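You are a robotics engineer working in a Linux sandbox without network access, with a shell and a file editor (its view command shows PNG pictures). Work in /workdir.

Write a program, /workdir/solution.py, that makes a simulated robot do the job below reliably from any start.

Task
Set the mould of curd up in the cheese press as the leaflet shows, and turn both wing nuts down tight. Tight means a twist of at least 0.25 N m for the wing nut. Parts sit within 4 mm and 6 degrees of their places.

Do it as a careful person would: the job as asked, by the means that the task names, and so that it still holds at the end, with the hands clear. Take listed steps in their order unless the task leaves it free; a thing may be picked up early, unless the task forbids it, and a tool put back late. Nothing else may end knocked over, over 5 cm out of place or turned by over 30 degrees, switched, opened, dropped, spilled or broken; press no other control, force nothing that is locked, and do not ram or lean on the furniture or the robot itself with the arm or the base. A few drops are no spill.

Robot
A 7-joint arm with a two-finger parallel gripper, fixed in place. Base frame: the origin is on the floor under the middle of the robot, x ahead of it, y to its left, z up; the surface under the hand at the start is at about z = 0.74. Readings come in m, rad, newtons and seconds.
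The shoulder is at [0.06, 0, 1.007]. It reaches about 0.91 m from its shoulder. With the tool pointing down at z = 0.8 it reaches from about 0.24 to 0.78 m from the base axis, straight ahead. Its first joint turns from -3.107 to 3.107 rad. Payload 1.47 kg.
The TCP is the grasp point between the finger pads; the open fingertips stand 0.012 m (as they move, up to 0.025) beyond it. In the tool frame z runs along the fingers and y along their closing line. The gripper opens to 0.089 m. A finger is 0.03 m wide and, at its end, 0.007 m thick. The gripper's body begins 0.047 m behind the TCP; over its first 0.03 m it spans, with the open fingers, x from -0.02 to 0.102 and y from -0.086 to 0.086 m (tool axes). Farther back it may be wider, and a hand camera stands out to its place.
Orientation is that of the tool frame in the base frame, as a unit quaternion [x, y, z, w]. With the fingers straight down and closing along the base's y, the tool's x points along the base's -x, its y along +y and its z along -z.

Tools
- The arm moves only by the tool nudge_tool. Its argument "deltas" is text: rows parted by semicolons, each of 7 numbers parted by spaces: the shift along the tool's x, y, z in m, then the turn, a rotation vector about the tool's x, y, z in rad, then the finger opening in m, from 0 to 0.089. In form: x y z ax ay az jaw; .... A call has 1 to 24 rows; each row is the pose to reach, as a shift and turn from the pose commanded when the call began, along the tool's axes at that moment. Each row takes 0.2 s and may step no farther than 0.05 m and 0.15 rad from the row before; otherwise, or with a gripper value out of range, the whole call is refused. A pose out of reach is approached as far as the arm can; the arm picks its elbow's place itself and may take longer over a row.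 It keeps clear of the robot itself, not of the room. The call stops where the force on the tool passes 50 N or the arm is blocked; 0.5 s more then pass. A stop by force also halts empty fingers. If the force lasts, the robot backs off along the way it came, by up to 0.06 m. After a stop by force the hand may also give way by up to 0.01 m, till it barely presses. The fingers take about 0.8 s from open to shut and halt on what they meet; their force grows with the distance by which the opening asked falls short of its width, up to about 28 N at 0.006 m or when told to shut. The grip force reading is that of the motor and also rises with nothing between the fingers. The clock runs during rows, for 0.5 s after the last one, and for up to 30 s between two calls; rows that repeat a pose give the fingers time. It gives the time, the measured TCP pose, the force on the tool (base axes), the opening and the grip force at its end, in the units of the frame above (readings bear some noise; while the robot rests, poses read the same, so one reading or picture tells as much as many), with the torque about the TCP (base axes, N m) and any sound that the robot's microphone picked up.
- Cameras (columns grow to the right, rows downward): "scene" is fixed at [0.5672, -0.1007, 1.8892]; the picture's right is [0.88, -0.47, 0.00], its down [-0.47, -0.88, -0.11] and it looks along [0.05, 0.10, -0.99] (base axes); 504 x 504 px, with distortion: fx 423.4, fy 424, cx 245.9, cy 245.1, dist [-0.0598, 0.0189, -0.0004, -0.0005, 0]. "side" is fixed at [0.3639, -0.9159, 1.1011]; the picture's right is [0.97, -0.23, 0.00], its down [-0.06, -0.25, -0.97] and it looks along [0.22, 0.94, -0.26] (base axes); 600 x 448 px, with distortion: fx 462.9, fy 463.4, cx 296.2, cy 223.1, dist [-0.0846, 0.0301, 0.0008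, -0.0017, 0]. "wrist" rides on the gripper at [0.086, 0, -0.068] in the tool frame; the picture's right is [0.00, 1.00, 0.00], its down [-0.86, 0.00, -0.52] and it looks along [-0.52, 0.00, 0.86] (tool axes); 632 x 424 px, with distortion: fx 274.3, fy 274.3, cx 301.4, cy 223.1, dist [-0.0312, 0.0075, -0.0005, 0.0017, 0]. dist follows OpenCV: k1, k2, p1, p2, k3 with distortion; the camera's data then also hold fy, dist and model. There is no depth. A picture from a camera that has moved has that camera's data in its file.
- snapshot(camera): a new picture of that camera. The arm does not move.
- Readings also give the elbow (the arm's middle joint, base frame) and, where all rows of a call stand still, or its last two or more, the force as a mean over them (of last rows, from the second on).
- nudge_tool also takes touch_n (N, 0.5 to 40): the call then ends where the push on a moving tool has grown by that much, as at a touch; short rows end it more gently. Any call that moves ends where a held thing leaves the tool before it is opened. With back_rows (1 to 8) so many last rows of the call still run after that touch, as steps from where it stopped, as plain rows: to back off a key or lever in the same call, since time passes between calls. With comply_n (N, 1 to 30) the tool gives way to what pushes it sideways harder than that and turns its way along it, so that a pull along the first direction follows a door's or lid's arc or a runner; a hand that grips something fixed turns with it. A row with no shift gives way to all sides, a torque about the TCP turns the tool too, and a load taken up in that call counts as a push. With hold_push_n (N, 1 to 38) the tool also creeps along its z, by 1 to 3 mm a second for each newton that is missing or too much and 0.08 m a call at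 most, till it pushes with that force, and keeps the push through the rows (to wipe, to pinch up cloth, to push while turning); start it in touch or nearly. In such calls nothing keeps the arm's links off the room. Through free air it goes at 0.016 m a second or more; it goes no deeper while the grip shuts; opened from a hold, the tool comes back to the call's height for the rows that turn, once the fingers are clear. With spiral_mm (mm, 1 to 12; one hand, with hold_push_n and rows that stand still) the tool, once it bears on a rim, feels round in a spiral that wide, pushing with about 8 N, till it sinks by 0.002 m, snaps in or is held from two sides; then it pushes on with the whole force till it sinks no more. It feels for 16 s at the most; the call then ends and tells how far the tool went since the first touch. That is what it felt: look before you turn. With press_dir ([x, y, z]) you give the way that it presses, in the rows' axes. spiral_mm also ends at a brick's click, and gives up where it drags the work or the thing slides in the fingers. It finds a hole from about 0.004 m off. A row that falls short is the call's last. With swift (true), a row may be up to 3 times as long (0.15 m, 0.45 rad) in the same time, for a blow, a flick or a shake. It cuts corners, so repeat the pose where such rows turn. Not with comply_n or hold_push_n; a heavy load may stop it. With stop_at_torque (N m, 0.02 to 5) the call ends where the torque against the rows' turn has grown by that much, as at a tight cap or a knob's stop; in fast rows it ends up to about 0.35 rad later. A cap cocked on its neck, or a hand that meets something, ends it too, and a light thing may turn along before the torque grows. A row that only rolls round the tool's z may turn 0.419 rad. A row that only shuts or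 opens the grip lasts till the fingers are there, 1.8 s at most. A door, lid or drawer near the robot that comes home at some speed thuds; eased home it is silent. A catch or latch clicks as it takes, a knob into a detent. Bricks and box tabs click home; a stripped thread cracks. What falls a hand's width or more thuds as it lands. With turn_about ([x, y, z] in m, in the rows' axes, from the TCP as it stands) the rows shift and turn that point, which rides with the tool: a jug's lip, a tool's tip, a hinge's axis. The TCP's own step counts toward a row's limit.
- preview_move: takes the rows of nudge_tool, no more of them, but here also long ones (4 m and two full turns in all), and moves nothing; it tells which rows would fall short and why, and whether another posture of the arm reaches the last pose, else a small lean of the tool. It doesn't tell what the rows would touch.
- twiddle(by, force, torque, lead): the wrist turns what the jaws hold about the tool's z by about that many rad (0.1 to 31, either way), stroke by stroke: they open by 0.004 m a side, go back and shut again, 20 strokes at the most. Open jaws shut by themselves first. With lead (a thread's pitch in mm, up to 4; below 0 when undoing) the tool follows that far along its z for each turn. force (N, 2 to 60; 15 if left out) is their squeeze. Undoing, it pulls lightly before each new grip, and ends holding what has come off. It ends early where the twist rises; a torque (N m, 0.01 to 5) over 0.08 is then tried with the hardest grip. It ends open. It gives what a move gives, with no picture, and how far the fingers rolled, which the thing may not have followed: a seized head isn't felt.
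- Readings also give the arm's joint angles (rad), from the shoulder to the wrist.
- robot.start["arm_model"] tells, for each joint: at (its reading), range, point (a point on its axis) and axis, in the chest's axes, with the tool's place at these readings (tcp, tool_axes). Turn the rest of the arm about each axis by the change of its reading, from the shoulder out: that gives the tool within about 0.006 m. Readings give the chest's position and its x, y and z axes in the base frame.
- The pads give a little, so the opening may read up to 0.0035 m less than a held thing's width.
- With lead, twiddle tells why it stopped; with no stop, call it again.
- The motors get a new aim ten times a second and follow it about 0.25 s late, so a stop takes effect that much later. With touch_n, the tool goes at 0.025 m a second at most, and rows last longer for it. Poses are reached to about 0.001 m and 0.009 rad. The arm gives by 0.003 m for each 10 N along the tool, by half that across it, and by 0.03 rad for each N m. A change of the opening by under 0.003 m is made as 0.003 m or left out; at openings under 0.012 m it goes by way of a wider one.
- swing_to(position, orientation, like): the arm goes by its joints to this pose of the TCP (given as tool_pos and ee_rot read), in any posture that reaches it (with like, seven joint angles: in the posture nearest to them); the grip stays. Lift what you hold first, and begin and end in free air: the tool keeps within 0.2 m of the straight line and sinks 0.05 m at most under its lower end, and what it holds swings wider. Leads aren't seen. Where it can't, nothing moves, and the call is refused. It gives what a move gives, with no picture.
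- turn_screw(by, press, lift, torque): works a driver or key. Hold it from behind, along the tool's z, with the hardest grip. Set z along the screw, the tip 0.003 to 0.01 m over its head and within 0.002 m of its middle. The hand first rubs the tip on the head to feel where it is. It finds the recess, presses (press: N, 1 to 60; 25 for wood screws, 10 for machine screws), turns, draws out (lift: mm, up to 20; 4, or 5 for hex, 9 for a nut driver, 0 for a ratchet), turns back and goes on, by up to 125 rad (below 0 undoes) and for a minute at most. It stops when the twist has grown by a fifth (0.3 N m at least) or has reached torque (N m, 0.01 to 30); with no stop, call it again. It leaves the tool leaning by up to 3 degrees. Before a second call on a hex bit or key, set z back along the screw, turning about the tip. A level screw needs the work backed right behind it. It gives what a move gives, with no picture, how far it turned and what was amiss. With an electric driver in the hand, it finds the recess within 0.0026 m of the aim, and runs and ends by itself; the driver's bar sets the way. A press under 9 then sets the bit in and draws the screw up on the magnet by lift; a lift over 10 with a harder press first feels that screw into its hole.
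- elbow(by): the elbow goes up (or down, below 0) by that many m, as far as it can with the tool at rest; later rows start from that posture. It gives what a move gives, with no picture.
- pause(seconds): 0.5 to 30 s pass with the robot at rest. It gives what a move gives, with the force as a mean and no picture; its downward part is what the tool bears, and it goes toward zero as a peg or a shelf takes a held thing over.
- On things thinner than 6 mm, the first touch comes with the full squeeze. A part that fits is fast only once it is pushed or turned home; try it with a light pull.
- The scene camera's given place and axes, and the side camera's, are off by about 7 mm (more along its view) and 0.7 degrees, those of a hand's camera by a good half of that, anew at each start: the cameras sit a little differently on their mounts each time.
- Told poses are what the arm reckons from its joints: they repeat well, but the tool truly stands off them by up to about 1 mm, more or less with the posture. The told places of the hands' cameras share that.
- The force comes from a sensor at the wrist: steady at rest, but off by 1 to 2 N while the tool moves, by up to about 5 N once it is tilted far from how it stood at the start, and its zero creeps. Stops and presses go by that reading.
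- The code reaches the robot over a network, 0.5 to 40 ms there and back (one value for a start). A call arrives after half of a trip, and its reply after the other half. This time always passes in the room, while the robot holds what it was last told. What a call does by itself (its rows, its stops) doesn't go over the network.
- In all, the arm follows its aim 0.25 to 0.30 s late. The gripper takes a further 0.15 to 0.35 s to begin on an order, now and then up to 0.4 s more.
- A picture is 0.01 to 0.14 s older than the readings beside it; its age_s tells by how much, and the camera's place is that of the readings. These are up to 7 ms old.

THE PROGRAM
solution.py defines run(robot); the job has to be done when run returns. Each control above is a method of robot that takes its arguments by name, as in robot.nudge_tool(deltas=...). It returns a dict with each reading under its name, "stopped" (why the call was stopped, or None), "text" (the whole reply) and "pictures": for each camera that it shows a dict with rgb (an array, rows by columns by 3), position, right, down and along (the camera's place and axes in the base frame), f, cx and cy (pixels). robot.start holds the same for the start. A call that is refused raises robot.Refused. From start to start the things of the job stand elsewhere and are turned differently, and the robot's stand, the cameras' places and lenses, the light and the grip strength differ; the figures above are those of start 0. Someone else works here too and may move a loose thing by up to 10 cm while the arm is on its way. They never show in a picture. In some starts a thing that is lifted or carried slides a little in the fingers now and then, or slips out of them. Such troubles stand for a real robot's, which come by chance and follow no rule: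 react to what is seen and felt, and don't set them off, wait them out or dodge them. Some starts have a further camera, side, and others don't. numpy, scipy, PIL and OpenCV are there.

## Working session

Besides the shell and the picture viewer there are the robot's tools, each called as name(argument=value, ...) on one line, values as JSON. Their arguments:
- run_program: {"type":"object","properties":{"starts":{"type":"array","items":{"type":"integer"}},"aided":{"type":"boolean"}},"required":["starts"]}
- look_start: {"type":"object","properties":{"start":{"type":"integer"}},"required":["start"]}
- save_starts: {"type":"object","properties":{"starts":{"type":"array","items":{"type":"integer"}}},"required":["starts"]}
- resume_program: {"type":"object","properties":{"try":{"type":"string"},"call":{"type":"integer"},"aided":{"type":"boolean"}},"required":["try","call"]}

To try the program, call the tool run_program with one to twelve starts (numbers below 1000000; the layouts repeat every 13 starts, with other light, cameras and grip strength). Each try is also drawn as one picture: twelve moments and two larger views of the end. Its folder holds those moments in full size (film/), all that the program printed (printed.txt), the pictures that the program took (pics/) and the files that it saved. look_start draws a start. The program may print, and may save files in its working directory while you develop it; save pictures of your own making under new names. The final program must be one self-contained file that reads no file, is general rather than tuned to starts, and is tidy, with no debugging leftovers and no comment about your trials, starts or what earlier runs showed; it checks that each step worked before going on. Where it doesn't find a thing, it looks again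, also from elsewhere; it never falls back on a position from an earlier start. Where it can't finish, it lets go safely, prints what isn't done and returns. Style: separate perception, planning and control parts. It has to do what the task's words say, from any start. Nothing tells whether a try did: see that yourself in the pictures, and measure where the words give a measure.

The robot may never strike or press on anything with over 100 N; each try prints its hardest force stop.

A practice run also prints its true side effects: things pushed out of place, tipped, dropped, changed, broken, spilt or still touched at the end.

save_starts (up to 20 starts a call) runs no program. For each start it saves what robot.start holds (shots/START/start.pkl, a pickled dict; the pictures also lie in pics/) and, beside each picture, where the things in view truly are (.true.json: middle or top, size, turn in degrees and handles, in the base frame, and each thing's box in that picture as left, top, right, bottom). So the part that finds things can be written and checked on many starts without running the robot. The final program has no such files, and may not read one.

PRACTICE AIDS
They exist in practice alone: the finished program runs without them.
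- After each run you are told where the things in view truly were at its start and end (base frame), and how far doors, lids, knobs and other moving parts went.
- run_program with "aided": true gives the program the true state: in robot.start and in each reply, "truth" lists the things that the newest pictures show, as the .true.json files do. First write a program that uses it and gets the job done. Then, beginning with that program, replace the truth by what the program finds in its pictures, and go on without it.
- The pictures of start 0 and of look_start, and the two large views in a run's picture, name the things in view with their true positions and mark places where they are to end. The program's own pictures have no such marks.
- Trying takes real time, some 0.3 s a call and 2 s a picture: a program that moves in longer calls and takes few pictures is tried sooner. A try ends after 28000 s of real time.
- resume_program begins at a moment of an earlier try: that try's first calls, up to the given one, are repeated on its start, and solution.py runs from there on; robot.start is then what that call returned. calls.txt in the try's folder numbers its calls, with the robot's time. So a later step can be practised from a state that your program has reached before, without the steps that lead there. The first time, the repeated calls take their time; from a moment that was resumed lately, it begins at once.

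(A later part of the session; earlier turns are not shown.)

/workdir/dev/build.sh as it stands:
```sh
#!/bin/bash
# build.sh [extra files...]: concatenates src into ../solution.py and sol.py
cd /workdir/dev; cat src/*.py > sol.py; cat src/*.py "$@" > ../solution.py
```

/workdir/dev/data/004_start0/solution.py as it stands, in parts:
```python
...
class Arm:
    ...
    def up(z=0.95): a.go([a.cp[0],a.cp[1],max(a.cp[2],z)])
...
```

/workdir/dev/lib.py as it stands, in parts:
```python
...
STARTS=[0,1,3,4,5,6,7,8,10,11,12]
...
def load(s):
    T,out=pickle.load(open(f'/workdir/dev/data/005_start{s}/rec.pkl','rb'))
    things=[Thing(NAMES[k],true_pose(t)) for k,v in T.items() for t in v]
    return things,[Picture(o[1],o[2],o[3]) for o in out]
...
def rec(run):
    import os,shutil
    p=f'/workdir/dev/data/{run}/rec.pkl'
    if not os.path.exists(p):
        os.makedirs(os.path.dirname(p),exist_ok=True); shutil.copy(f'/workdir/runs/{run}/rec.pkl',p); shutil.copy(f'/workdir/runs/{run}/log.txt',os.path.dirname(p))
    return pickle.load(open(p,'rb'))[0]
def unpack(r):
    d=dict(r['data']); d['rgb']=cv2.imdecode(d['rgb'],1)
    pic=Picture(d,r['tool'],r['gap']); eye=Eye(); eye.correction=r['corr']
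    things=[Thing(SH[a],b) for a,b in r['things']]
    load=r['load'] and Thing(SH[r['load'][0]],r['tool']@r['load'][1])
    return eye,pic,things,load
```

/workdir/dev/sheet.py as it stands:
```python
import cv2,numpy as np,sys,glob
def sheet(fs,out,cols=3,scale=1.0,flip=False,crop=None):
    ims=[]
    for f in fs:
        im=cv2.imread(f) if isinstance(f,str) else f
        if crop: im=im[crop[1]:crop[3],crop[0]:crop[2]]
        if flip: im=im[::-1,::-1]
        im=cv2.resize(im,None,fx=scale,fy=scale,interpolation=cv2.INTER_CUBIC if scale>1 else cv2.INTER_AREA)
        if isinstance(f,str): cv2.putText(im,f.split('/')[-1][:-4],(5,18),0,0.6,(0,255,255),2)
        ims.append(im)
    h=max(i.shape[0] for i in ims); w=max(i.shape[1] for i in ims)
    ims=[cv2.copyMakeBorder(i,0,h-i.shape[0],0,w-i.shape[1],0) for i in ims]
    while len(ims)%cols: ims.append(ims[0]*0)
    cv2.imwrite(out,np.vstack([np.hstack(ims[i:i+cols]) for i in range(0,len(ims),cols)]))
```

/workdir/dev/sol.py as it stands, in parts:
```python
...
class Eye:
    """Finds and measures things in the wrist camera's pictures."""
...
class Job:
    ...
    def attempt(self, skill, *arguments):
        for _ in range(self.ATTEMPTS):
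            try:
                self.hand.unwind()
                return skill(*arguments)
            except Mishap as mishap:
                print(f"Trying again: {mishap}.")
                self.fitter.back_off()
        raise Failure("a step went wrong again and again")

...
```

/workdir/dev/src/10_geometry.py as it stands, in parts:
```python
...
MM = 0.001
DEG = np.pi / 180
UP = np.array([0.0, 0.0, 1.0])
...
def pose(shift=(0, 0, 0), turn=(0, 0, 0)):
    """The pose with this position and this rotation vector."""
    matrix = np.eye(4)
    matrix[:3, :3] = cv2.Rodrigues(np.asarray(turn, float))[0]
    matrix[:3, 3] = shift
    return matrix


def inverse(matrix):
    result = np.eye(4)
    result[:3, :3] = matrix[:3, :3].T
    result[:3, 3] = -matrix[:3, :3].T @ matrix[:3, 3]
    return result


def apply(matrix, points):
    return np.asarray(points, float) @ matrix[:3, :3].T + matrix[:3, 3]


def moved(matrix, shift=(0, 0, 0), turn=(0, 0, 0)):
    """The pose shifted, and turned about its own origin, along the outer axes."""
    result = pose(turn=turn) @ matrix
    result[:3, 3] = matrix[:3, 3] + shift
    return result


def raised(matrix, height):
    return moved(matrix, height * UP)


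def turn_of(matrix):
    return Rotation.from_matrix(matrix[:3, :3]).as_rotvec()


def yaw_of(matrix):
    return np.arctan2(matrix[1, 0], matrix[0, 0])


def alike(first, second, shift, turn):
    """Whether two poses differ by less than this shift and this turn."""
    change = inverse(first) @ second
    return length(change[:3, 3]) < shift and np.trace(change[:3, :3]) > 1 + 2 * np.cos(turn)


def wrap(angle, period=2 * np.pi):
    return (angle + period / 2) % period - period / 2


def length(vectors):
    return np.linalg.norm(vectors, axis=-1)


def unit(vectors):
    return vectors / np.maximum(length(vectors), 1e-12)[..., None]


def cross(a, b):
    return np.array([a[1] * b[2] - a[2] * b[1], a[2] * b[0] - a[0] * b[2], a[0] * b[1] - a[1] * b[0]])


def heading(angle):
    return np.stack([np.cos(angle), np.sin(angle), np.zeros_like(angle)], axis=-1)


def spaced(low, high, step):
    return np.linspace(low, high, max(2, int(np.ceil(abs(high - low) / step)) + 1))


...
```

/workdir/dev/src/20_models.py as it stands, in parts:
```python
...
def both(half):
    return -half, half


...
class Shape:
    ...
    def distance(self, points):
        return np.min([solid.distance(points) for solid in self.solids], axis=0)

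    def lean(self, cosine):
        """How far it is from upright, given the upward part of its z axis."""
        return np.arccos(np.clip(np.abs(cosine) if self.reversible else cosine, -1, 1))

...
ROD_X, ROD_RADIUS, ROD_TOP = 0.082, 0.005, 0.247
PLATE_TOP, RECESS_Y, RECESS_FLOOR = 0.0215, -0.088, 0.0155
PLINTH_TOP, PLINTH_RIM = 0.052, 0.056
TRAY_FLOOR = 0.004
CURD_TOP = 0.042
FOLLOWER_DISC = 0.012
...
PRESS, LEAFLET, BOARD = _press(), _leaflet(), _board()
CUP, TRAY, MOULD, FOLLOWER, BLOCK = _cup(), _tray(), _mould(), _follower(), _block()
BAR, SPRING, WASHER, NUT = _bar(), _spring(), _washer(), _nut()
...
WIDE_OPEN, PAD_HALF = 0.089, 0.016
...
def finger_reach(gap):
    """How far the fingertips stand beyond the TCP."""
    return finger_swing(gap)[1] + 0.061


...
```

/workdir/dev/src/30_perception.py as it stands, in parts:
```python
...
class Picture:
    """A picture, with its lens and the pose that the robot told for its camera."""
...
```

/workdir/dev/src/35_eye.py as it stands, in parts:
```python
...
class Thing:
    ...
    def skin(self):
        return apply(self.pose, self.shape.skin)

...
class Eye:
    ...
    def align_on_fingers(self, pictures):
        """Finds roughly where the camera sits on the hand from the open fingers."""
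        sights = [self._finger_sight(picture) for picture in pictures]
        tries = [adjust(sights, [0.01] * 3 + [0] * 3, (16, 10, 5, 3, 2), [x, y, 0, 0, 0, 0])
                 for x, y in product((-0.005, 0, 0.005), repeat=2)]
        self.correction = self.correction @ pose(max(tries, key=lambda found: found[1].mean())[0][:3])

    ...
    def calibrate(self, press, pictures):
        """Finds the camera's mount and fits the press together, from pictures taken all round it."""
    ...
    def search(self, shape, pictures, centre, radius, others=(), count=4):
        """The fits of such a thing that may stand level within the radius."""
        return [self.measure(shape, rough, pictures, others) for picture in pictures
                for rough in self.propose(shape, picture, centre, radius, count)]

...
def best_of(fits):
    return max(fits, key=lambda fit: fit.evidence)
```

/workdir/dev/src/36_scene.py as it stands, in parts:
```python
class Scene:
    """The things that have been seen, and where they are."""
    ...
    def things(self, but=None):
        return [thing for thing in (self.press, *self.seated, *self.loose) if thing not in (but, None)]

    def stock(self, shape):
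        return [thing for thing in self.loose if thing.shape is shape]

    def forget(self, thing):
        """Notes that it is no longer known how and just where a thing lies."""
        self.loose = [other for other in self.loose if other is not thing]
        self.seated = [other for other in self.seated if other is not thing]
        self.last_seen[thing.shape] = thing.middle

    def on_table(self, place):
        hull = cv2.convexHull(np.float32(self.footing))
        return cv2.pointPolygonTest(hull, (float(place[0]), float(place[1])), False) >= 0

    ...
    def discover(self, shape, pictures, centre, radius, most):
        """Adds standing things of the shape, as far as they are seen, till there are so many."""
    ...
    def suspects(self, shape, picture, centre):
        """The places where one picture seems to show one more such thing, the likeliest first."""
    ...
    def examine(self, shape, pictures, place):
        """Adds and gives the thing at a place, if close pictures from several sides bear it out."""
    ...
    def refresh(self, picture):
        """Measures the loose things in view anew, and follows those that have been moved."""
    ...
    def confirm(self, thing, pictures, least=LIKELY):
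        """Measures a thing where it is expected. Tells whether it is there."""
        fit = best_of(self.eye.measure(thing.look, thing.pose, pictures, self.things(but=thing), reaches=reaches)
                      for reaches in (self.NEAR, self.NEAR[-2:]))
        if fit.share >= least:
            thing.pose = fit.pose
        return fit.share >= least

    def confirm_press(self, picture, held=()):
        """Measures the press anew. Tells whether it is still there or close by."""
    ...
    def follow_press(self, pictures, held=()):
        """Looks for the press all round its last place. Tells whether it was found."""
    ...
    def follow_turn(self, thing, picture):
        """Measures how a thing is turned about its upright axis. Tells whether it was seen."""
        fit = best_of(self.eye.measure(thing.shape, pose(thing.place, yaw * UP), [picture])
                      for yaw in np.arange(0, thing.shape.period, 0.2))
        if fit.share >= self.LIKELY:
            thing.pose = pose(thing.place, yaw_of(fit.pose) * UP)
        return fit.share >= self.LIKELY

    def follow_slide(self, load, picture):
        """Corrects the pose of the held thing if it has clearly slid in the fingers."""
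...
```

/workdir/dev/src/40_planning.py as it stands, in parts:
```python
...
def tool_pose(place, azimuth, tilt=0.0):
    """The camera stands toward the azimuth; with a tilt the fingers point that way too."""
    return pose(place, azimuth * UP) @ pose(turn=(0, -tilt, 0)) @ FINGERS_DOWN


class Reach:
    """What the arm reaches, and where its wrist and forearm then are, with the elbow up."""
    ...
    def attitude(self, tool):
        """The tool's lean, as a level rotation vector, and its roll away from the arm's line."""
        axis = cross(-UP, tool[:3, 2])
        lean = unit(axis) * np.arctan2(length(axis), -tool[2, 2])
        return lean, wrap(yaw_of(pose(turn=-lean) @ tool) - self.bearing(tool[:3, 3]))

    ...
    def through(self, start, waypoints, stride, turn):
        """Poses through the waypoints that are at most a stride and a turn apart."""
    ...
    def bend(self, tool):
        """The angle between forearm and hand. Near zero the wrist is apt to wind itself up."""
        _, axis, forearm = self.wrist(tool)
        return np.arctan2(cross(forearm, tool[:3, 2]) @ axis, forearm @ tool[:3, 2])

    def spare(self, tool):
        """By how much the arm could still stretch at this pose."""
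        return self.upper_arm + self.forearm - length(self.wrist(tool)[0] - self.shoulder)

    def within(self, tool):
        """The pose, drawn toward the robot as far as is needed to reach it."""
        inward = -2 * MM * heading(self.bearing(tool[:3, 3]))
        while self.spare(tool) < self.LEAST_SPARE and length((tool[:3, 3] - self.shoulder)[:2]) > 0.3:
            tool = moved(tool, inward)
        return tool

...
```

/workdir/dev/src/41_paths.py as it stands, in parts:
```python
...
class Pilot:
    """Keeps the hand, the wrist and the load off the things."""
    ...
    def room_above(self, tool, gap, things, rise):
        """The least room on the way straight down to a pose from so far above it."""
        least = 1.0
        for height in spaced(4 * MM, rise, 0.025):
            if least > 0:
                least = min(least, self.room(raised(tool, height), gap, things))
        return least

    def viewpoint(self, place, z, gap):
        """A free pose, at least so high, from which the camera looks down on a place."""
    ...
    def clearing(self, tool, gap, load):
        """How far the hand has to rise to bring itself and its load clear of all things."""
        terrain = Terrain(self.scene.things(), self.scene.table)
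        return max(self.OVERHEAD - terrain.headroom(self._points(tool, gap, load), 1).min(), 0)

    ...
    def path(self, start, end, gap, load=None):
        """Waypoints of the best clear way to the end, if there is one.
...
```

```bash
cd /workdir/dev && cat > src/42_steps.py <<'E'
@dataclass(eq=False)
class Step:
    """A step of the leaflet. Heights are those of the part's foot over the table."""
    shape: Shape
    at: tuple                   # its place, in the frame of the press
    height: float
    mouth: float = ROD_TOP      # the height at which it enters what guides it
    guide: "Step" = None        # the step whose part guides it, if the press itself does not
    part: Thing = None          # once it is seated

    @property
    def entry(self):
        return self.mouth - self.height

    def seat(self, press):
        """The pose in which the part is to end: with its guide, but as near its true place as that allows."""
        seat = press.pose @ pose((*self.at, self.height))
        if self.guide:
            off = (self.guide.part.place - seat[:3, 3])[:2]
            seat[:2, 3] += unit(off) * max(length(off) - 0.5 * MM, 0)
        return seat

    def met_by(self, thing, press):
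        off = inverse(self.seat(press)) @ thing.pose
        turned = thing.shape.period and abs(wrap(yaw_of(off), thing.shape.period))
        return length(off[:3, 3]) < 3.2 * MM and turned < 4 * DEG


def leaflet_steps():
    def upon(guide, shape, rise):
        return Step(shape, (0, 0), guide.height + rise, guide.height + guide.shape.height, guide)

    steps = [Step(CUP, (0, RECESS_Y), RECESS_FLOOR, PLATE_TOP), Step(TRAY, (0, 0), PLINTH_TOP, PLINTH_RIM)]
    for shape, rise in (MOULD, TRAY_FLOOR), (FOLLOWER, CURD_TOP), (BLOCK, FOLLOWER_DISC):
        steps.append(upon(steps[-1], shape, rise))
    for shape in BAR, SPRING, BAR, WASHER, NUT:
        height = steps[-1].height + steps[-1].shape.height
        steps += [Step(shape, (x, 0), height) for x in ((0,) if shape is BAR else both(ROD_X))]
    return steps


@dataclass
class Grip:
    """The ways in which a standing part may be held to bring it to its seat."""
    width: float
    lowest: float               # the height of the fingertips over the part's foot
    bite: float                 # the length over which the pads bear on it
    tilts: tuple                # of the hand, in degrees, the best first
    spots: tuple = ()           # (x, y, azimuth) on the part; none if it is round
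    play: float = 0.008         # the room beside each open finger
    leans: tuple = (0,)         # sideways, in degrees; the closing pads then tip the part along

    @property
    def opening(self):
        return min(self.width + 2 * self.play, WIDE_OPEN)

    def hold(self, x, y, azimuth, tilt):
        """The pose of the held part in the tool's frame."""
        height = self.lowest + PAD_HALF * np.sin(tilt) + self.bite / 2 * np.cos(tilt)
        pads = tool_pose((x, y, height), azimuth, tilt)
        return inverse(pads @ pose((0, 0, self.bite / 2 - finger_reach(self.width))))

    def tool(self, hold, part_pose, turn, lean=0.0):
        pads = pose((0, 0, finger_reach(self.width) - self.bite / 2))
        return part_pose @ pose(turn=turn * UP) @ inverse(hold) @ pads @ pose(turn=(lean, 0, 0)) @ inverse(pads)


GRIPS = {
    CUP: Grip(0.0445, 0.008, 0.02, (0, 15, 30)),
    TRAY: Grip(0.024, 0.001, 0.012, (15, 25, 35, 5), [(0, -0.0695, np.pi / 2)]),
    MOULD: Grip(0.082, 0.032, 0.026, (30, 38, 45, 52, 20)),
    FOLLOWER: Grip(0.018, 0.0145, 0.016, (10, 0, 18), play=0.007),
    BLOCK: Grip(0.05, 0.026, 0.018, (15, 25, 5)),
    BAR: Grip(0.034, 0.002, 0.012, (0, 10, 20), [(0.025, 0, 0), (0.018, 0, 0)]),
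    SPRING: Grip(0.0225, 0.018, 0.018, (20, 30, 10, 0)),
    WASHER: Grip(0.03, 0.001, 0.006, (0, 5, 10), play=0.006),
    NUT: Grip(0.021, 0.003, 0.012, (0,), [(0, 0, 0)], leans=(0, 3, -3, 6, -6)),
}


@dataclass
class Pinch:
    """A way to hold a part that lies in any way, only to put it down again."""
    width: float
    at: tuple                   # the point between the pads
    line: tuple = None          # along which they close; none if any line across its axis will do

    def closing(self, part_pose, wanted):
        """The line along which the pads can close that is nearest to the wanted one."""
        axis = part_pose[:3, 2]
        line = part_pose[:3, :3] @ self.line if self.line else unit(wanted - (wanted @ axis) * axis)
        return line * np.sign(line @ wanted)

    def hold(self, part_pose, tool):
        """The part's pose in the tool's frame once the closing pads have set it straight."""
        hold = inverse(tool) @ part_pose @ pose(self.at)
        across = np.array([0, 1.0, 0])
        return moved(hold, turn=cross(self.closing(hold, across), across)) @ inverse(pose(self.at))


def _round(diameter, heights, end_to_end=None):
    ends = [Pinch(end_to_end, (0, 0, end_to_end / 2), (0, 0, 1))] if end_to_end else []
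    return [Pinch(diameter, (0, 0, height)) for height in heights] + ends


# For each part: the lean, in degrees, from which it falls back on its foot, and its pinches.
PINCHES = {
    CUP: (30, _round(0.0445, (0.012, 0.022), 0.033)),
    TRAY: (40, [Pinch(0.024, (0, -0.0695, 0.009), (1, 0, 0)), Pinch(0.003, (0, 0.0505, 0.013), (0, 1, 0)),
                *(Pinch(0.003, (x, 0, 0.013), (1, 0, 0)) for x in both(0.0545))]),
    MOULD: (22, _round(0.082, (0.036, 0.052), 0.072)),
    FOLLOWER: (50, _round(0.018, (0.025,)) + _round(0.074, (0.007,))),
    BLOCK: (22, _round(0.05, (0.014, 0.034), 0.048)),
    BAR: (25, [Pinch(width, (x, 0, 0.008), line) for x in (0, -0.04, 0.04)
               for width, line in ((0.034, (0, 1, 0)), (0.016, (0, 0, 1)))]),
    SPRING: (12, _round(0.0225, (0.013, 0.027), 0.04)),
    WASHER: (55, _round(0.03, (0.004,), 0.008)),
    NUT: (33, [Pinch(0.021, (0, 0, 0.008), (0, 1, 0)), Pinch(0.051, (0, 0, 0.019), (1, 0, 0)),
               Pinch(0.022, (0, 0, 0.011), (0, 0, 1))]),
}


@dataclass
class Grasp:
    tool: np.ndarray            # where the hand takes the part
    hold: np.ndarray            # the part in the tool's frame
    width: float
    opening: float
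    seat_turn: float = None     # of the hand about the part at its seat; none if it cannot be seated so


class Planner:
    """Chooses how to take the parts up and where to put them aside."""
    HOVER = 0.025               # the height of a part over its mouth while it is lined up
    ASIDE_TILTS = np.arange(-25, 66) * DEG
    MOST_SKEW = 24 * DEG

    def __init__(self, pilot):
        self.pilot, self.reach, self.scene = pilot, pilot.reach, pilot.scene
        self.failed = []        # the poses at which the hand did not get hold of a part

    def _doubt(self, tool):
        return 0.4 * sum(alike(tool, failed, 0.012, 0.35) for failed in self.failed)

    def over(self, thing, tool, width):
        """How far the hand has to rise from a grasp to have its fingertips well over the thing."""
        return thing.skin[:, 2].max() - apply(tool, finger_reach(width) * UP)[2] + 0.04

    def _merit(self, tool, entry, rise, gap, things):
        """How well the hand gets down to a pose from above it; minus infinity if it cannot."""
        comfort = self.reach.comfort(tool, entry)
        room = self.pilot.room_above(tool, gap, things, rise) if comfort > -np.inf else 0
        return room + comfort - self._doubt(tool) if room > 0.4 else -np.inf

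    def grasp(self, thing, step):
        """The best way to take a standing part and to bring it down to its seat, if there is one."""
        grip, seat, others = GRIPS[thing.shape], step.seat(self.scene.press), self.scene.things(but=thing)
        turns = np.arange(0, 2 * np.pi - 0.01, thing.shape.period or 15 * DEG)
        takes = list(product(turns, np.array(grip.leans) * DEG))
        rise = thing.shape.height - grip.lowest + 0.04
        best, best_merit = None, 0
        for rank, (tilt, spot) in enumerate(product(grip.tilts, grip.spots or [(0, 0, 0)])):
            hold = grip.hold(*spot, tilt * DEG)
            taking = [self._merit(grip.tool(hold, thing.pose, turn, lean), rise, rise, grip.opening, others)
                      - 4 * abs(lean) for turn, lean in takes]
            putting = [self._merit(grip.tool(hold, seat, turn), step.entry, max(step.entry + self.HOVER, rise),
                                   grip.opening, others) for turn in turns]
            merit = max(taking) + max(putting) - 0.1 * rank
            if merit > best_merit and max(taking) > 0:
                tool = grip.tool(hold, thing.pose, *takes[np.argmax(taking)])
                best, best_merit = Grasp(tool, hold, grip.width, grip.opening, turns[np.argmax(putting)]), merit
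        return best

    def _put_down(self, shape, hold):
        """The hand's tilt at which a held part will stand, or else lie; and how surely it then stands."""
        leans = shape.lean(hold[0, 2] * np.sin(self.ASIDE_TILTS) - hold[2, 2] * np.cos(self.ASIDE_TILTS))
        sure = max(1 - leans.min() / (PINCHES[shape][0] * DEG), 0)
        merits = -leans if sure else -np.abs(leans - np.pi / 2) - 0.1 * np.abs(self.ASIDE_TILTS)
        return self.ASIDE_TILTS[merits.argmax()], sure

    def _pinches(self, thing):
        """All ways to pinch a part with the fingers side by side, each with its merit so far."""
        for pinch in PINCHES[thing.shape][1]:
            across = thing.pose[:3, :3] @ pinch.line if pinch.line else cross(UP, thing.pose[:3, 2])
            for azimuth, tilt in product(np.arctan2(across[1], across[0]) + np.arange(24) * 15 * DEG,
                                         np.array([-28, -15, 0, 15, 30, 45, 58]) * DEG):
                pads = tool_pose(apply(thing.pose, pinch.at), azimuth, tilt)
                skew = np.arccos(min(pinch.closing(thing.pose, pads[:3, 1]) @ pads[:3, 1], 1))
                if skew > self.MOST_SKEW or (comfort := self.reach.comfort(pads, 0.04)) == -np.inf:
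                    continue
                sure = self._put_down(thing.shape, pinch.hold(thing.pose, pads))[1]
                merit = comfort + 1.2 * (sure > 0) + 0.3 * sure - 1.2 * skew - 0.15 * abs(tilt)
                merit += 5 * (pads[:3, 3] - thing.middle) @ (pads[:3, 0] + UP) * (thing.shape is not BAR)
                opening = min(pinch.width + 0.012 + 0.05 * np.sin(skew), WIDE_OPEN)
                for aside, depth in product((0, -6, 6, -11, 11), (12, 8, 5, 2.5)):
                    tool = pads @ pose((aside * MM, 0, depth * MM - finger_reach(pinch.width)))
                    yield (merit - (aside / 15) ** 2 - 2 / depth - self._doubt(tool),
                           Grasp(tool, pinch.hold(thing.pose, tool), pinch.width, opening))

    def pinch(self, thing):
        """The best way to take up a part that has fallen or stands awkwardly, if there is one."""
        others, best, best_merit = self.scene.things(but=thing), None, -np.inf
        for merit, grasp in sorted(self._pinches(thing), key=lambda pair: -pair[0]):
            if merit + 1 <= best_merit:
                break
            if self.pilot.room(grasp.tool, grasp.width, others) > 0.1:
                rise = self.over(thing, grasp.tool, grasp.width)
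                room = self.pilot.room_above(grasp.tool, grasp.opening, others, rise)
                if room > max(0.3, best_merit - merit) and self.pilot.room_above(grasp.tool, grasp.opening, [thing], rise) > 0.1:
                    best, best_merit = grasp, merit + room
        return best

    def _free_spots(self, near):
        """Places on the table that lie apart from one another, the freest first."""
        grid = np.array([self.reach.place(bearing, radius, self.scene.table)
                         for radius in np.arange(0.36, 0.64, 0.03) for bearing in np.arange(-1, 1, 0.03 / radius)])
        grid = grid[[self.scene.on_table(spot) for spot in grid]]
        free = np.min([thing.distance(grid + 4 * MM * UP) for thing in self.scene.things()], axis=0)
        spots = []
        for spot in grid[np.argsort(0.1 * length(grid - near) - np.minimum(free, 0.09))]:
            if all(length(spot - other) > 0.04 for other in spots):
                spots.append(spot)
        return spots[:30]

    def aside(self, load, opening, near):
        """The tool's pose that puts the load down where, and turned so that, it is easily taken up."""
        things, (tilt, stands) = self.scene.things(), self._put_down(load.shape, load.pose)
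        best, best_merit = None, -np.inf
        for (rank, spot), roll in product(enumerate(self._free_spots(near)), np.arange(-120, 121, 30) * DEG):
            bearing = self.reach.bearing(spot)
            tool = tool_pose(spot, bearing + roll, tilt) @ pose(-load.middle)
            tool = raised(tool, spot[2] - apply(tool, load.skin)[:, 2].min())
            part = Thing(load.shape, tool @ load.pose)
            merit = self.reach.comfort(tool, 0.05) + min(self.reach.bend(tool), 0.6) - 0.02 * rank
            merit += min(part.pose[:3, 1 if stands else 2] @ heading(bearing), 0.5) * (0.1 if stands else 1)
            if merit + 2 > best_merit:
                free = min(thing.distance(part.skin[::3]).min() for thing in things)
                room = self.pilot.room_above(tool, opening, things, 0.06) if free > 0.008 else 0
                if room > 0.5 and merit + room + min(free / 0.05, 1) > best_merit:
                    best, best_merit = tool, merit + room + min(free / 0.05, 1)
        return best


E
cat > src/50_arm.py <<'E'
# ======================================================================================
# Control: moves
# ======================================================================================

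class Mishap(Exception):
    """A step has gone wrong and may be tried again."""


class Failure(Exception):
    """The job cannot be finished."""


class Arm:
    """Moves the tool to poses in the base frame and keeps the newest readings."""
    MOST_ROWS = 24

    def __init__(self, robot):
        self.robot, self.reach = robot, Reach(robot.start)
        self.opening = WIDE_OPEN
        self._note(robot.start)

    def _note(self, reply, aim=None):
        """Takes a call's readings. The aim is the commanded pose, from which rows count."""
        self.tool = pose(reply["tool_pos"], Rotation.from_quat(reply["ee_rot"]).as_rotvec())
        self.force, self.moment = np.array(reply["force"]), np.array(reply["moment"])
        self.gap, self.joints = reply["finger_gap"], np.array(reply["joint angles"])
        stopped = reply["stopped"]
        if aim is not None and not stopped and not alike(self.tool, aim, 0.006, 0.03):
            stopped = "it fell short"
        self.aim = self.tool if aim is None or stopped else aim
        return stopped

    def _call(self, control, **arguments):
        try:
            return control(**arguments)
        except self.robot.Refused as refusal:
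            raise Mishap(f"the robot refused a move ({refusal})") from refusal

    def follow(self, poses, **options):
        """Goes through the poses, one row each. Gives the reason if it was stopped."""
        for first in range(0, len(poses), self.MOST_ROWS):
            targets = poses[first:first + self.MOST_ROWS]
            steps = [inverse(self.aim) @ target for target in targets]
            rows = [[*step[:3, 3], *turn_of(step), self.opening] for step in steps]
            text = "; ".join(" ".join(f"{value:.5f}" for value in row) for row in rows)
            if stopped := self._note(self._call(self.robot.nudge_tool, deltas=text, **options), targets[-1]):
                return stopped
        return None

    def go(self, *waypoints, stride=0.032, turn=0.12, **options):
        if stopped := self.follow(self.reach.through(self.aim, waypoints, stride, turn), **options):
            raise Mishap(f"the arm was stopped on its way ({stopped})")

    def settle(self, target):
        """Goes to a pose nearby as exactly as the joints allow."""
        if not alike(self.aim, target, 0.1 * MM, 0.001):
            self.go(target, stride=0.01)
        for _ in range(3):
            if not alike(self.tool, target, 0.5 * MM, 0.005):
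                miss = inverse(target) @ self.tool
                self.aim = target @ pose(miss[:3, 3] / 2, turn_of(miss) / 2)
                self.follow([target])

    def lower(self, stages, force):
        """Goes straight down by (depth, stride) stages. Tells whether it met something."""
        poses, depth = [], 0.0
        for end, stride in stages:
            if end > depth:
                poses += [raised(self.aim, -way) for way in spaced(depth, end, stride)[1:]]
                depth = end
        return self.follow(poses, touch_n=force) is not None

    def lift(self, height, stride=0.015, **options):
        return self.follow([raised(self.aim, way) for way in spaced(0, height, stride)[1:]], **options)

    def bear_down(self, poses, force, **options):
        """Goes through the poses while it pushes down with the force."""
        self.follow(poses, hold_push_n=force, press_dir=(-self.aim[2, :3]).tolist(), **options)
        self.count_from_here()

    def count_from_here(self):
        """Takes the measured height for the commanded one, which a push has changed."""
        self.aim = raised(self.aim, self.tool[2, 3] - self.aim[2, 3])

    def set_jaws(self, opening):
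        if opening != self.opening:
            self.opening = opening
            self.follow([self.aim])

    def swing(self, target):
        """Goes to a pose in free air by the joints, and ends with the elbow up."""
        like = [self.reach.bearing(target[:3, 3]), 0.3, 0, 1.6, 0, 1.2, -self.reach.attitude(target)[1]]
        self._note(self._call(self.robot.swing_to, position=target[:3, 3].tolist(), like=list(map(float, like)),
                              orientation=Rotation.from_matrix(target[:3, :3]).as_quat().tolist()))

    def winding(self):
        """How far the upper arm and the forearm are turned about their own length; 1 is far."""
        return max(abs(self.joints[2]), abs(self.joints[4]) / 1.2)

    def picture(self):
        return Picture(self.robot.snapshot(camera="wrist")["pictures"]["wrist"], self.tool, self.gap)


class Hand:
    """The arm among the things: it takes clear ways and knows what it holds."""

    def __init__(self, arm, scene):
        self.arm, self.scene, self.pilot = arm, scene, Pilot(arm.reach, scene)
        self.load = None        # the held thing, in the tool's frame

    def held(self):
        """The held thing in the base frame."""
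        return Thing(self.load.shape, self.arm.tool @ self.load.pose)

    def holds(self):
        return self.load is not None and self.arm.gap > self.arm.opening + 1.5 * MM

    def travel(self, target):
        way = self.pilot.path(self.arm.aim, self.arm.reach.within(target), self.arm.gap, self.load)
        if way is None:
            raise Mishap("there is no clear way for the hand")
        self.arm.go(*way)

    def rise(self, least, force):
        """Goes straight up till the hand and its load are clear. Tells whether nothing held it back."""
        height = max(self.pilot.clearing(self.arm.tool, self.arm.gap, self.load), least)
        return self.arm.lift(height, stride=5 * MM, touch_n=force) is None

    def overview(self, bearing, height=0.35):
        """A pose above all things."""
        return tool_pose(self.arm.reach.place(bearing, 0.87 - height, self.scene.table + height), bearing, 25 * DEG)

    def unwind(self, limit=1.0):
        """Brings the arm back to its plain posture, high in the air, if it is wound up beyond the limit."""
        if self.arm.winding() < limit:
            return False
        high = self.overview(self.arm.reach.bearing(self.arm.tool[:3, 3]), 0.45)
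        self.travel(moved(self.arm.aim, (high - self.arm.aim)[:3, 3]))
        self.arm.swing(high if self.load is None else self.arm.tool)
        return True


E
cat > src/60_skills.py <<'E'
# ======================================================================================
# Control: skills
# ======================================================================================

class Scout:
    """Moves the camera about to find the things."""
    LARGE = {BOARD: 1, TRAY: 1, BAR: 2, MOULD: 1, FOLLOWER: 1, BLOCK: 1, CUP: 1, LEAFLET: 1}
    SMALL = {WASHER: 2, NUT: 2, SPRING: 2}

    def __init__(self, hand):
        self.hand, self.arm, self.scene, self.eye = hand, hand.arm, hand.scene, hand.scene.eye
        self.middle = self.arm.reach.place(0.1, 0.54, self.scene.table)

    def survey(self):
        self.arm.lift(max(self.scene.table + 0.36 - self.arm.tool[2, 3], 0.0), stride=0.03)
        wide = self._sweep((-28, 8, 40))
        self.eye.align_on_fingers(wide)
        if not self._take_stock(wide):
            self._take_stock(wide + self._sweep((-50, -10, 25, 60)))
        if not self.scene.press:
            raise Failure("the press is nowhere to be seen")
        for board in self.scene.stock(BOARD):
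            close = [self.look_at(board.place, 0.16)]
            for shape, count in self.SMALL.items():
                self.scene.discover(shape, close, board.place, 0.2, count)

    def _sweep(self, degrees):
        first, *rest = sorted(np.array(degrees) * DEG, reverse=bool(self.arm.tool[1, 3] > 0))
        self.arm.swing(self.hand.overview(first))
        pictures = [self.arm.picture()]
        for bearing in rest:
            self.arm.go(self.hand.overview(bearing))
            pictures.append(self.arm.picture())
        return pictures

    def _take_stock(self, wide):
        """Finds the press and the large things. Tells whether none is missing."""
        if not self.scene.press and not self._find_press(wide):
            return False
        for shape, count in self.LARGE.items():
            self.scene.discover(shape, wide, self.middle, 0.6, count)
        return all(len(self.scene.stock(shape)) == count for shape, count in self.LARGE.items())

    def _find_press(self, wide):
        """Finds the press, and with it how the camera sits on the hand."""
        fits = self.eye.search(PRESS, wide, self.middle, 0.4)
        if not fits or best_of(fits).share < 0.2:
            return False
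        rough, close = best_of(fits).pose, []
        for azimuth in self.arm.reach.bearing(rough[:3, 3]) + np.array([100, 0, -100]) * DEG:
            self.arm.go(self.arm.reach.within(tool_pose(apply(rough, (0, -0.03, 0.3)), azimuth)))
            close.append(self.arm.picture())
        fit = self.eye.calibrate(rough, wide + close)
        if fit.share >= Scene.SURE:
            self.scene.press, self.scene.table = Thing(PRESS, fit.pose), fit.pose[2, 3]
        return fit.share >= Scene.SURE

    def look_at(self, place, height):
        """A picture of a place with the fingers so high over the table, or as much higher as they must be."""
        self.hand.travel(self.hand.pilot.viewpoint(place, self.scene.table + height, self.arm.gap))
        return self.arm.picture()

    def close_ups(self, place):
        """Pictures of a place from three sides."""
        turn = pose(place, self.arm.reach.bearing(place) * UP)
        return [self.look_at(spot, place[2] - self.scene.table + 0.09)
                for spot in apply(turn, [(0.02, -0.07, 0), (-0.07, 0, 0), (0.02, 0.07, 0)])]

    def find(self, shape):
        """Looks for one more such thing: where one was last seen, round about, then all over the table."""
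        scene, reach = self.scene, self.arm.reach
        near = scene.last_seen.get(shape, self.middle)
        around = [near + 0.12 * heading(reach.bearing(near) + turn) for turn in np.array([60, 180, 300]) * DEG]
        farther = [reach.place(bearing, radius, scene.table) for radius in (0.42, 0.68)
                   for bearing in spaced(-0.85, 0.95, 0.25 / radius)]
        rejected = []
        for spot in [near, *around, *sorted(farther, key=lambda spot: length(spot - near))]:
            self.hand.unwind()
            self.hand.travel(self.hand.pilot.viewpoint(spot, scene.table + 0.18, WIDE_OPEN))
            self.arm.set_jaws(WIDE_OPEN)
            picture = self.arm.picture()
            places = [place for place in scene.suspects(shape, picture, spot)
                      if sum(length(place - other) < 0.03 for other in rejected) < 2]
            for place in places[:2]:
                if scene.examine(shape, self.close_ups(place), place):
                    scene.refresh(picture)
                    return
                rejected.append(place)
        raise Failure(f"a {shape.name} is nowhere to be seen")

    def check_press(self, picture):
        """Makes sure where the press is; if the picture does not show it, from above. Tells whether it did."""
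        held = [self.hand.held()] if self.hand.load else []
        if self.scene.confirm_press(picture, held):
            return True
        picture = self.look_at(apply(self.scene.press.pose, (0, -0.1, 0)), 0.3)
        if not self.scene.follow_press([picture], held and [self.hand.held()]):
            raise Mishap("the press is not to be seen where it was")
        return False

    def check_seat(self, step, pictures=None):
        """Looks whether the step's part sits in its place, and notes what it sees."""
        scene, part = self.scene, Thing(step.shape, step.seat(self.scene.press))
        if pictures is None:
            pictures = self.close_ups(part.middle)
            scene.follow_press(pictures)
        if step.part:
            scene.forget(step.part)
        seen = scene.confirm(part, pictures, Scene.LIKELY if step.part else Scene.SURE)
        step.part = part if seen and step.met_by(part, scene.press) else None
        if seen:
            (scene.seated if step.part else scene.loose).append(part)


class Fitter:
    """Picks the parts up and puts them in their places."""
    SLACK = 0.003               # how far a seated part's height may seem to be off
    PEG = 0.028                 # the lift that takes a part off a peg

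    def __init__(self, hand, scout):
        self.hand, self.scout = hand, scout
        self.arm, self.scene, self.planner = hand.arm, hand.scene, Planner(hand.pilot)
        self.grasp = None

    def fetch(self, step):
        """Takes up a part for the step. Tells whether it is held so that it can be seated."""
        seat = step.seat(self.scene.press)
        thing = min(self.scene.stock(step.shape),
                    key=lambda thing: (not thing.fallen, length((thing.pose - seat)[:2, 3])))
        self.grasp = None
        try:
            self._approach(thing, step)
            self._take(thing)
        except Mishap:
            self.scene.forget(thing)
            self.planner.failed += [self.grasp.tool] if self.grasp else []
            raise
        if not self.hand.rise(self.PEG, force=15):
            raise Mishap(f"the {thing.shape.name} did not come up")
        if self.grasp.seat_turn is None:
            self.set_aside()
        return self.hand.load is not None

    def _approach(self, thing, step):
        """Brings the open hand over a thing, and follows it if it has been moved."""
        for attempt in range(5):
            grasp = (not thing.fallen and self.planner.grasp(thing, step)) or self.planner.pinch(thing)
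            if grasp is None:
                raise Mishap(f"there is no way to grip the {thing.shape.name}")
            hover = raised(grasp.tool, self.planner.over(thing, grasp.tool, grasp.width))
            self.arm.set_jaws(min(grasp.opening, self.arm.opening))
            self.hand.travel(hover)
            if not attempt and self.hand.unwind(1.6):
                self.hand.travel(hover)
            self.arm.set_jaws(grasp.opening)
            planned, picture = thing.pose, self.arm.picture()
            self.scene.refresh(picture)
            if not self.scene.confirm(thing, [picture]):
                raise Mishap(f"the {thing.shape.name} was no longer where it had been")
            if thing.fallen and alike(planned, thing.pose, 0.003, 0.15):
                thing.pose = planned
            if alike(planned, thing.pose, 0.006, 0.15):
                grasp.tool = thing.pose @ inverse(planned) @ grasp.tool
                self.grasp = grasp
                return
        raise Mishap(f"the {thing.shape.name} does not stay in its place")

    def _take(self, thing):
        """Goes down over the thing, closes the fingers on it and measures how it is held."""
        arm, scene, grasp = self.arm, self.scene, self.grasp
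        depth, planned = self.planner.over(thing, grasp.tool, grasp.width) - 0.025, thing.pose
        arm.settle(raised(grasp.tool, depth))
        arm.lower([(depth - 0.005, 5 * MM), (depth, MM)], force=6)
        if not alike(arm.tool, grasp.tool, 2.5 * MM, 0.03):
            raise Mishap(f"the fingers met something at the {thing.shape.name}")
        if not thing.fallen:
            arm.settle(grasp.tool)
            if not scene.confirm(thing, [arm.picture()]) or not alike(planned, thing.pose, 0.004, 0.15):
                raise Mishap(f"the {thing.shape.name} was not between the fingers")
        arm.set_jaws(max(grasp.width - (0.014 if thing.fallen else 0.008), 0))
        if not arm.opening + 2 * MM < arm.gap < grasp.width + (0.008 if thing.fallen else 0.002):
            raise Mishap(f"the fingers did not close on the {thing.shape.name}")
        thing.pose = grasp.tool @ grasp.hold
        if not thing.fallen:
            scene.confirm(thing, [arm.picture()])
        self.hand.load = Thing(thing.shape, inverse(arm.tool) @ thing.pose)
        scene.forget(thing)

    def line_up(self, step, turn):
        """Brings the held part to just over the mouth of its seat."""
        def aim(height):
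            seat = raised(step.seat(self.scene.press), step.entry + height)
            return seat @ pose(turn=turn * UP) @ inverse(self.hand.load.pose)

        for _ in range(2):
            self.hand.travel(aim(self.planner.HOVER))
            picture = self.arm.picture()
            self.scene.follow_slide(self.hand.load, picture)
            if self.scout.check_press(picture) and alike(self.arm.tool, aim(self.planner.HOVER), 0.015, 0.1):
                break
        else:
            self.hand.travel(aim(self.planner.HOVER))
        self.arm.go(aim(3 * MM), stride=5 * MM, touch_n=6)
        self.arm.settle(aim(3 * MM))

    def seat(self, step):
        """Lowers the held part into its seat, feeling for the mouth if it catches there, and lets go."""
        arm, scene = self.arm, self.scene
        self.line_up(step, self.grasp.seat_turn)
        beyond = 0.5 * MM if step.mouth == ROD_TOP else self.SLACK + 2 * MM

        def above():
            return self.hand.held().place[2] - scene.table - step.height

        for _ in range(4):
            arm.lower([(min(8 * MM, above()), MM), (above() - self.SLACK, 4 * MM), (above() + beyond, MM)], force=4)
            if not self.hand.holds() or above() < self.SLACK / 2:
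                break
            if above() > max(self.SLACK, step.entry - 4 * MM):
                arm.bear_down([arm.aim] * 3, 3, spiral_mm=3)
        if not self.hand.holds() or abs(above()) > self.SLACK:
            raise Mishap(f"the {step.shape.name} did not go down to its seat")
        step.part = Thing(step.shape, step.seat(scene.press))
        scene.seated.append(step.part)
        self._release()
        picture = arm.picture()
        scene.confirm_press(picture)
        plain = scene.confirm(step.part, [picture]) and step.met_by(step.part, scene.press)
        if not plain:
            self.scout.check_seat(step)
        if not step.part:
            raise Mishap(f"the {step.shape.name} does not sit in its place")

    def _release(self):
        """Lets go of the held thing and lifts the hand off it."""
        height = self.planner.over(self.hand.held(), self.arm.tool, self.grasp.width)
        self.arm.set_jaws(self.grasp.opening)
        self.hand.load = None
        self.arm.lift(height)

    def set_aside(self):
        """Puts the held thing down on a free place of the table, upright if it can."""
        target = self.planner.aside(self.hand.load, self.grasp.opening, self.arm.tool[:3, 3])
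        if target is None:
            raise Failure(f"there is no room to put the {self.hand.load.shape.name} down")
        self.hand.travel(raised(target, 0.03))
        self.arm.lower([(0.022, 4 * MM), (0.036, MM)], force=3)
        self.scene.forget(self.hand.held())
        self._release()

    def back_off(self):
        """After a mishap, frees the hand and lifts it clear. Tells whether it had lost what it held."""
        arm, hand = self.arm, self.hand
        lost = hand.load is not None and not hand.holds()
        if hand.holds() and hand.rise(5 * MM, force=20):
            hand.unwind(1.6)
            self.set_aside()
            return False
        if hand.load:
            self.scene.forget(hand.held())
            hand.load = None
        arm.set_jaws(max(arm.opening, min(arm.gap + 0.012, WIDE_OPEN)))
        hand.rise(0.02, force=20)
        return lost


class Tightener:
    """Starts the wing nuts on their rods and turns them down, half a turn at a stroke."""
    PITCH = 1.5 * MM
    TIGHT = 0.35                # N m, with a margin over what is asked for
    WIDE = 0.064                # the opening at which the fingers pass the wings
    BRISK, GENTLE = 0.14, 0.07  # the roll in one row

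    def __init__(self, fitter):
        self.fitter, self.hand, self.arm, self.scene = fitter, fitter.hand, fitter.arm, fitter.scene
        self.hold = GRIPS[NUT].hold(0, 0, 0, 0)
        self.felt = np.zeros(3)     # how far the rods are felt to stand from where they are seen

    def start(self, step):
        """Puts the held nut on its rod, turns it till it has taken the thread, and runs it down."""
        arm = self.arm
        for attempt in range(3):
            seat = step.seat(self.scene.press)
            self.fitter.line_up(step, arm.reach.bearing(seat[:3, 3]) + np.pi / 2 - yaw_of(seat))
            idle = arm.force[2]
            if not arm.lower([(0.011, 0.5 * MM)], force=4) or not self.hand.holds():
                break
            if attempt:
                arm.bear_down([arm.aim] * 3, 3, spiral_mm=2)
            arm.bear_down([arm.aim @ pose(turn=roll * UP) for roll in spaced(0, np.pi, self.BRISK)[1:]], 3)
            nut = self.hand.held()
            if self.hand.holds() and self._stands_pull(idle):
                step.part, self.hand.load = nut, None
                self.scene.seated.append(nut)
                arm.set_jaws(self.WIDE)
                arm.count_from_here()
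                while nut.place[2] - seat[2, 3] > self.PITCH / 2 and self._stroke(step, self.BRISK) < self.TIGHT / 2:
                    pass
                arm.lift(0.03)
                return
        raise Mishap("the wing nut did not take the thread")

    def _stands_pull(self, idle):
        """Pulls a little at a time. Tells whether the nut holds the hand back."""
        height = self.arm.tool[2, 3]
        for _ in range(7):
            self.arm.follow([raised(self.arm.aim, 0.8 * MM)] * 3)
            if self.arm.tool[2, 3] - height > 2.5 * MM:
                break
            if self.arm.force[2] < idle - 2:
                self.arm.follow([raised(self.arm.aim, -0.8 * MM)])
                return True
        return False

    def _tool(self, step, roll, height=0.0):
        place = apply(self.scene.press.pose, (*step.at, 0)) + self.felt
        place[2] = step.part.place[2] + height
        return pose(place, (self.arm.reach.bearing(place) + roll) * UP) @ inverse(self.hold)

    def _roll(self, step):
        """The roll, far back, at which the wings lie between the fingers."""
        return wrap(yaw_of(step.part.pose) - self.arm.reach.bearing(step.part.place) - 0.83, np.pi) + 0.83

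    def _stroke(self, step, pace):
        """Takes a new grip on the hub and turns it. Gives the twist that it stood at the end."""
        arm, nut, first = self.arm, step.part, self._roll(step)
        rolls = spaced(arm.reach.attitude(arm.aim)[1], first, self.BRISK)[1:]
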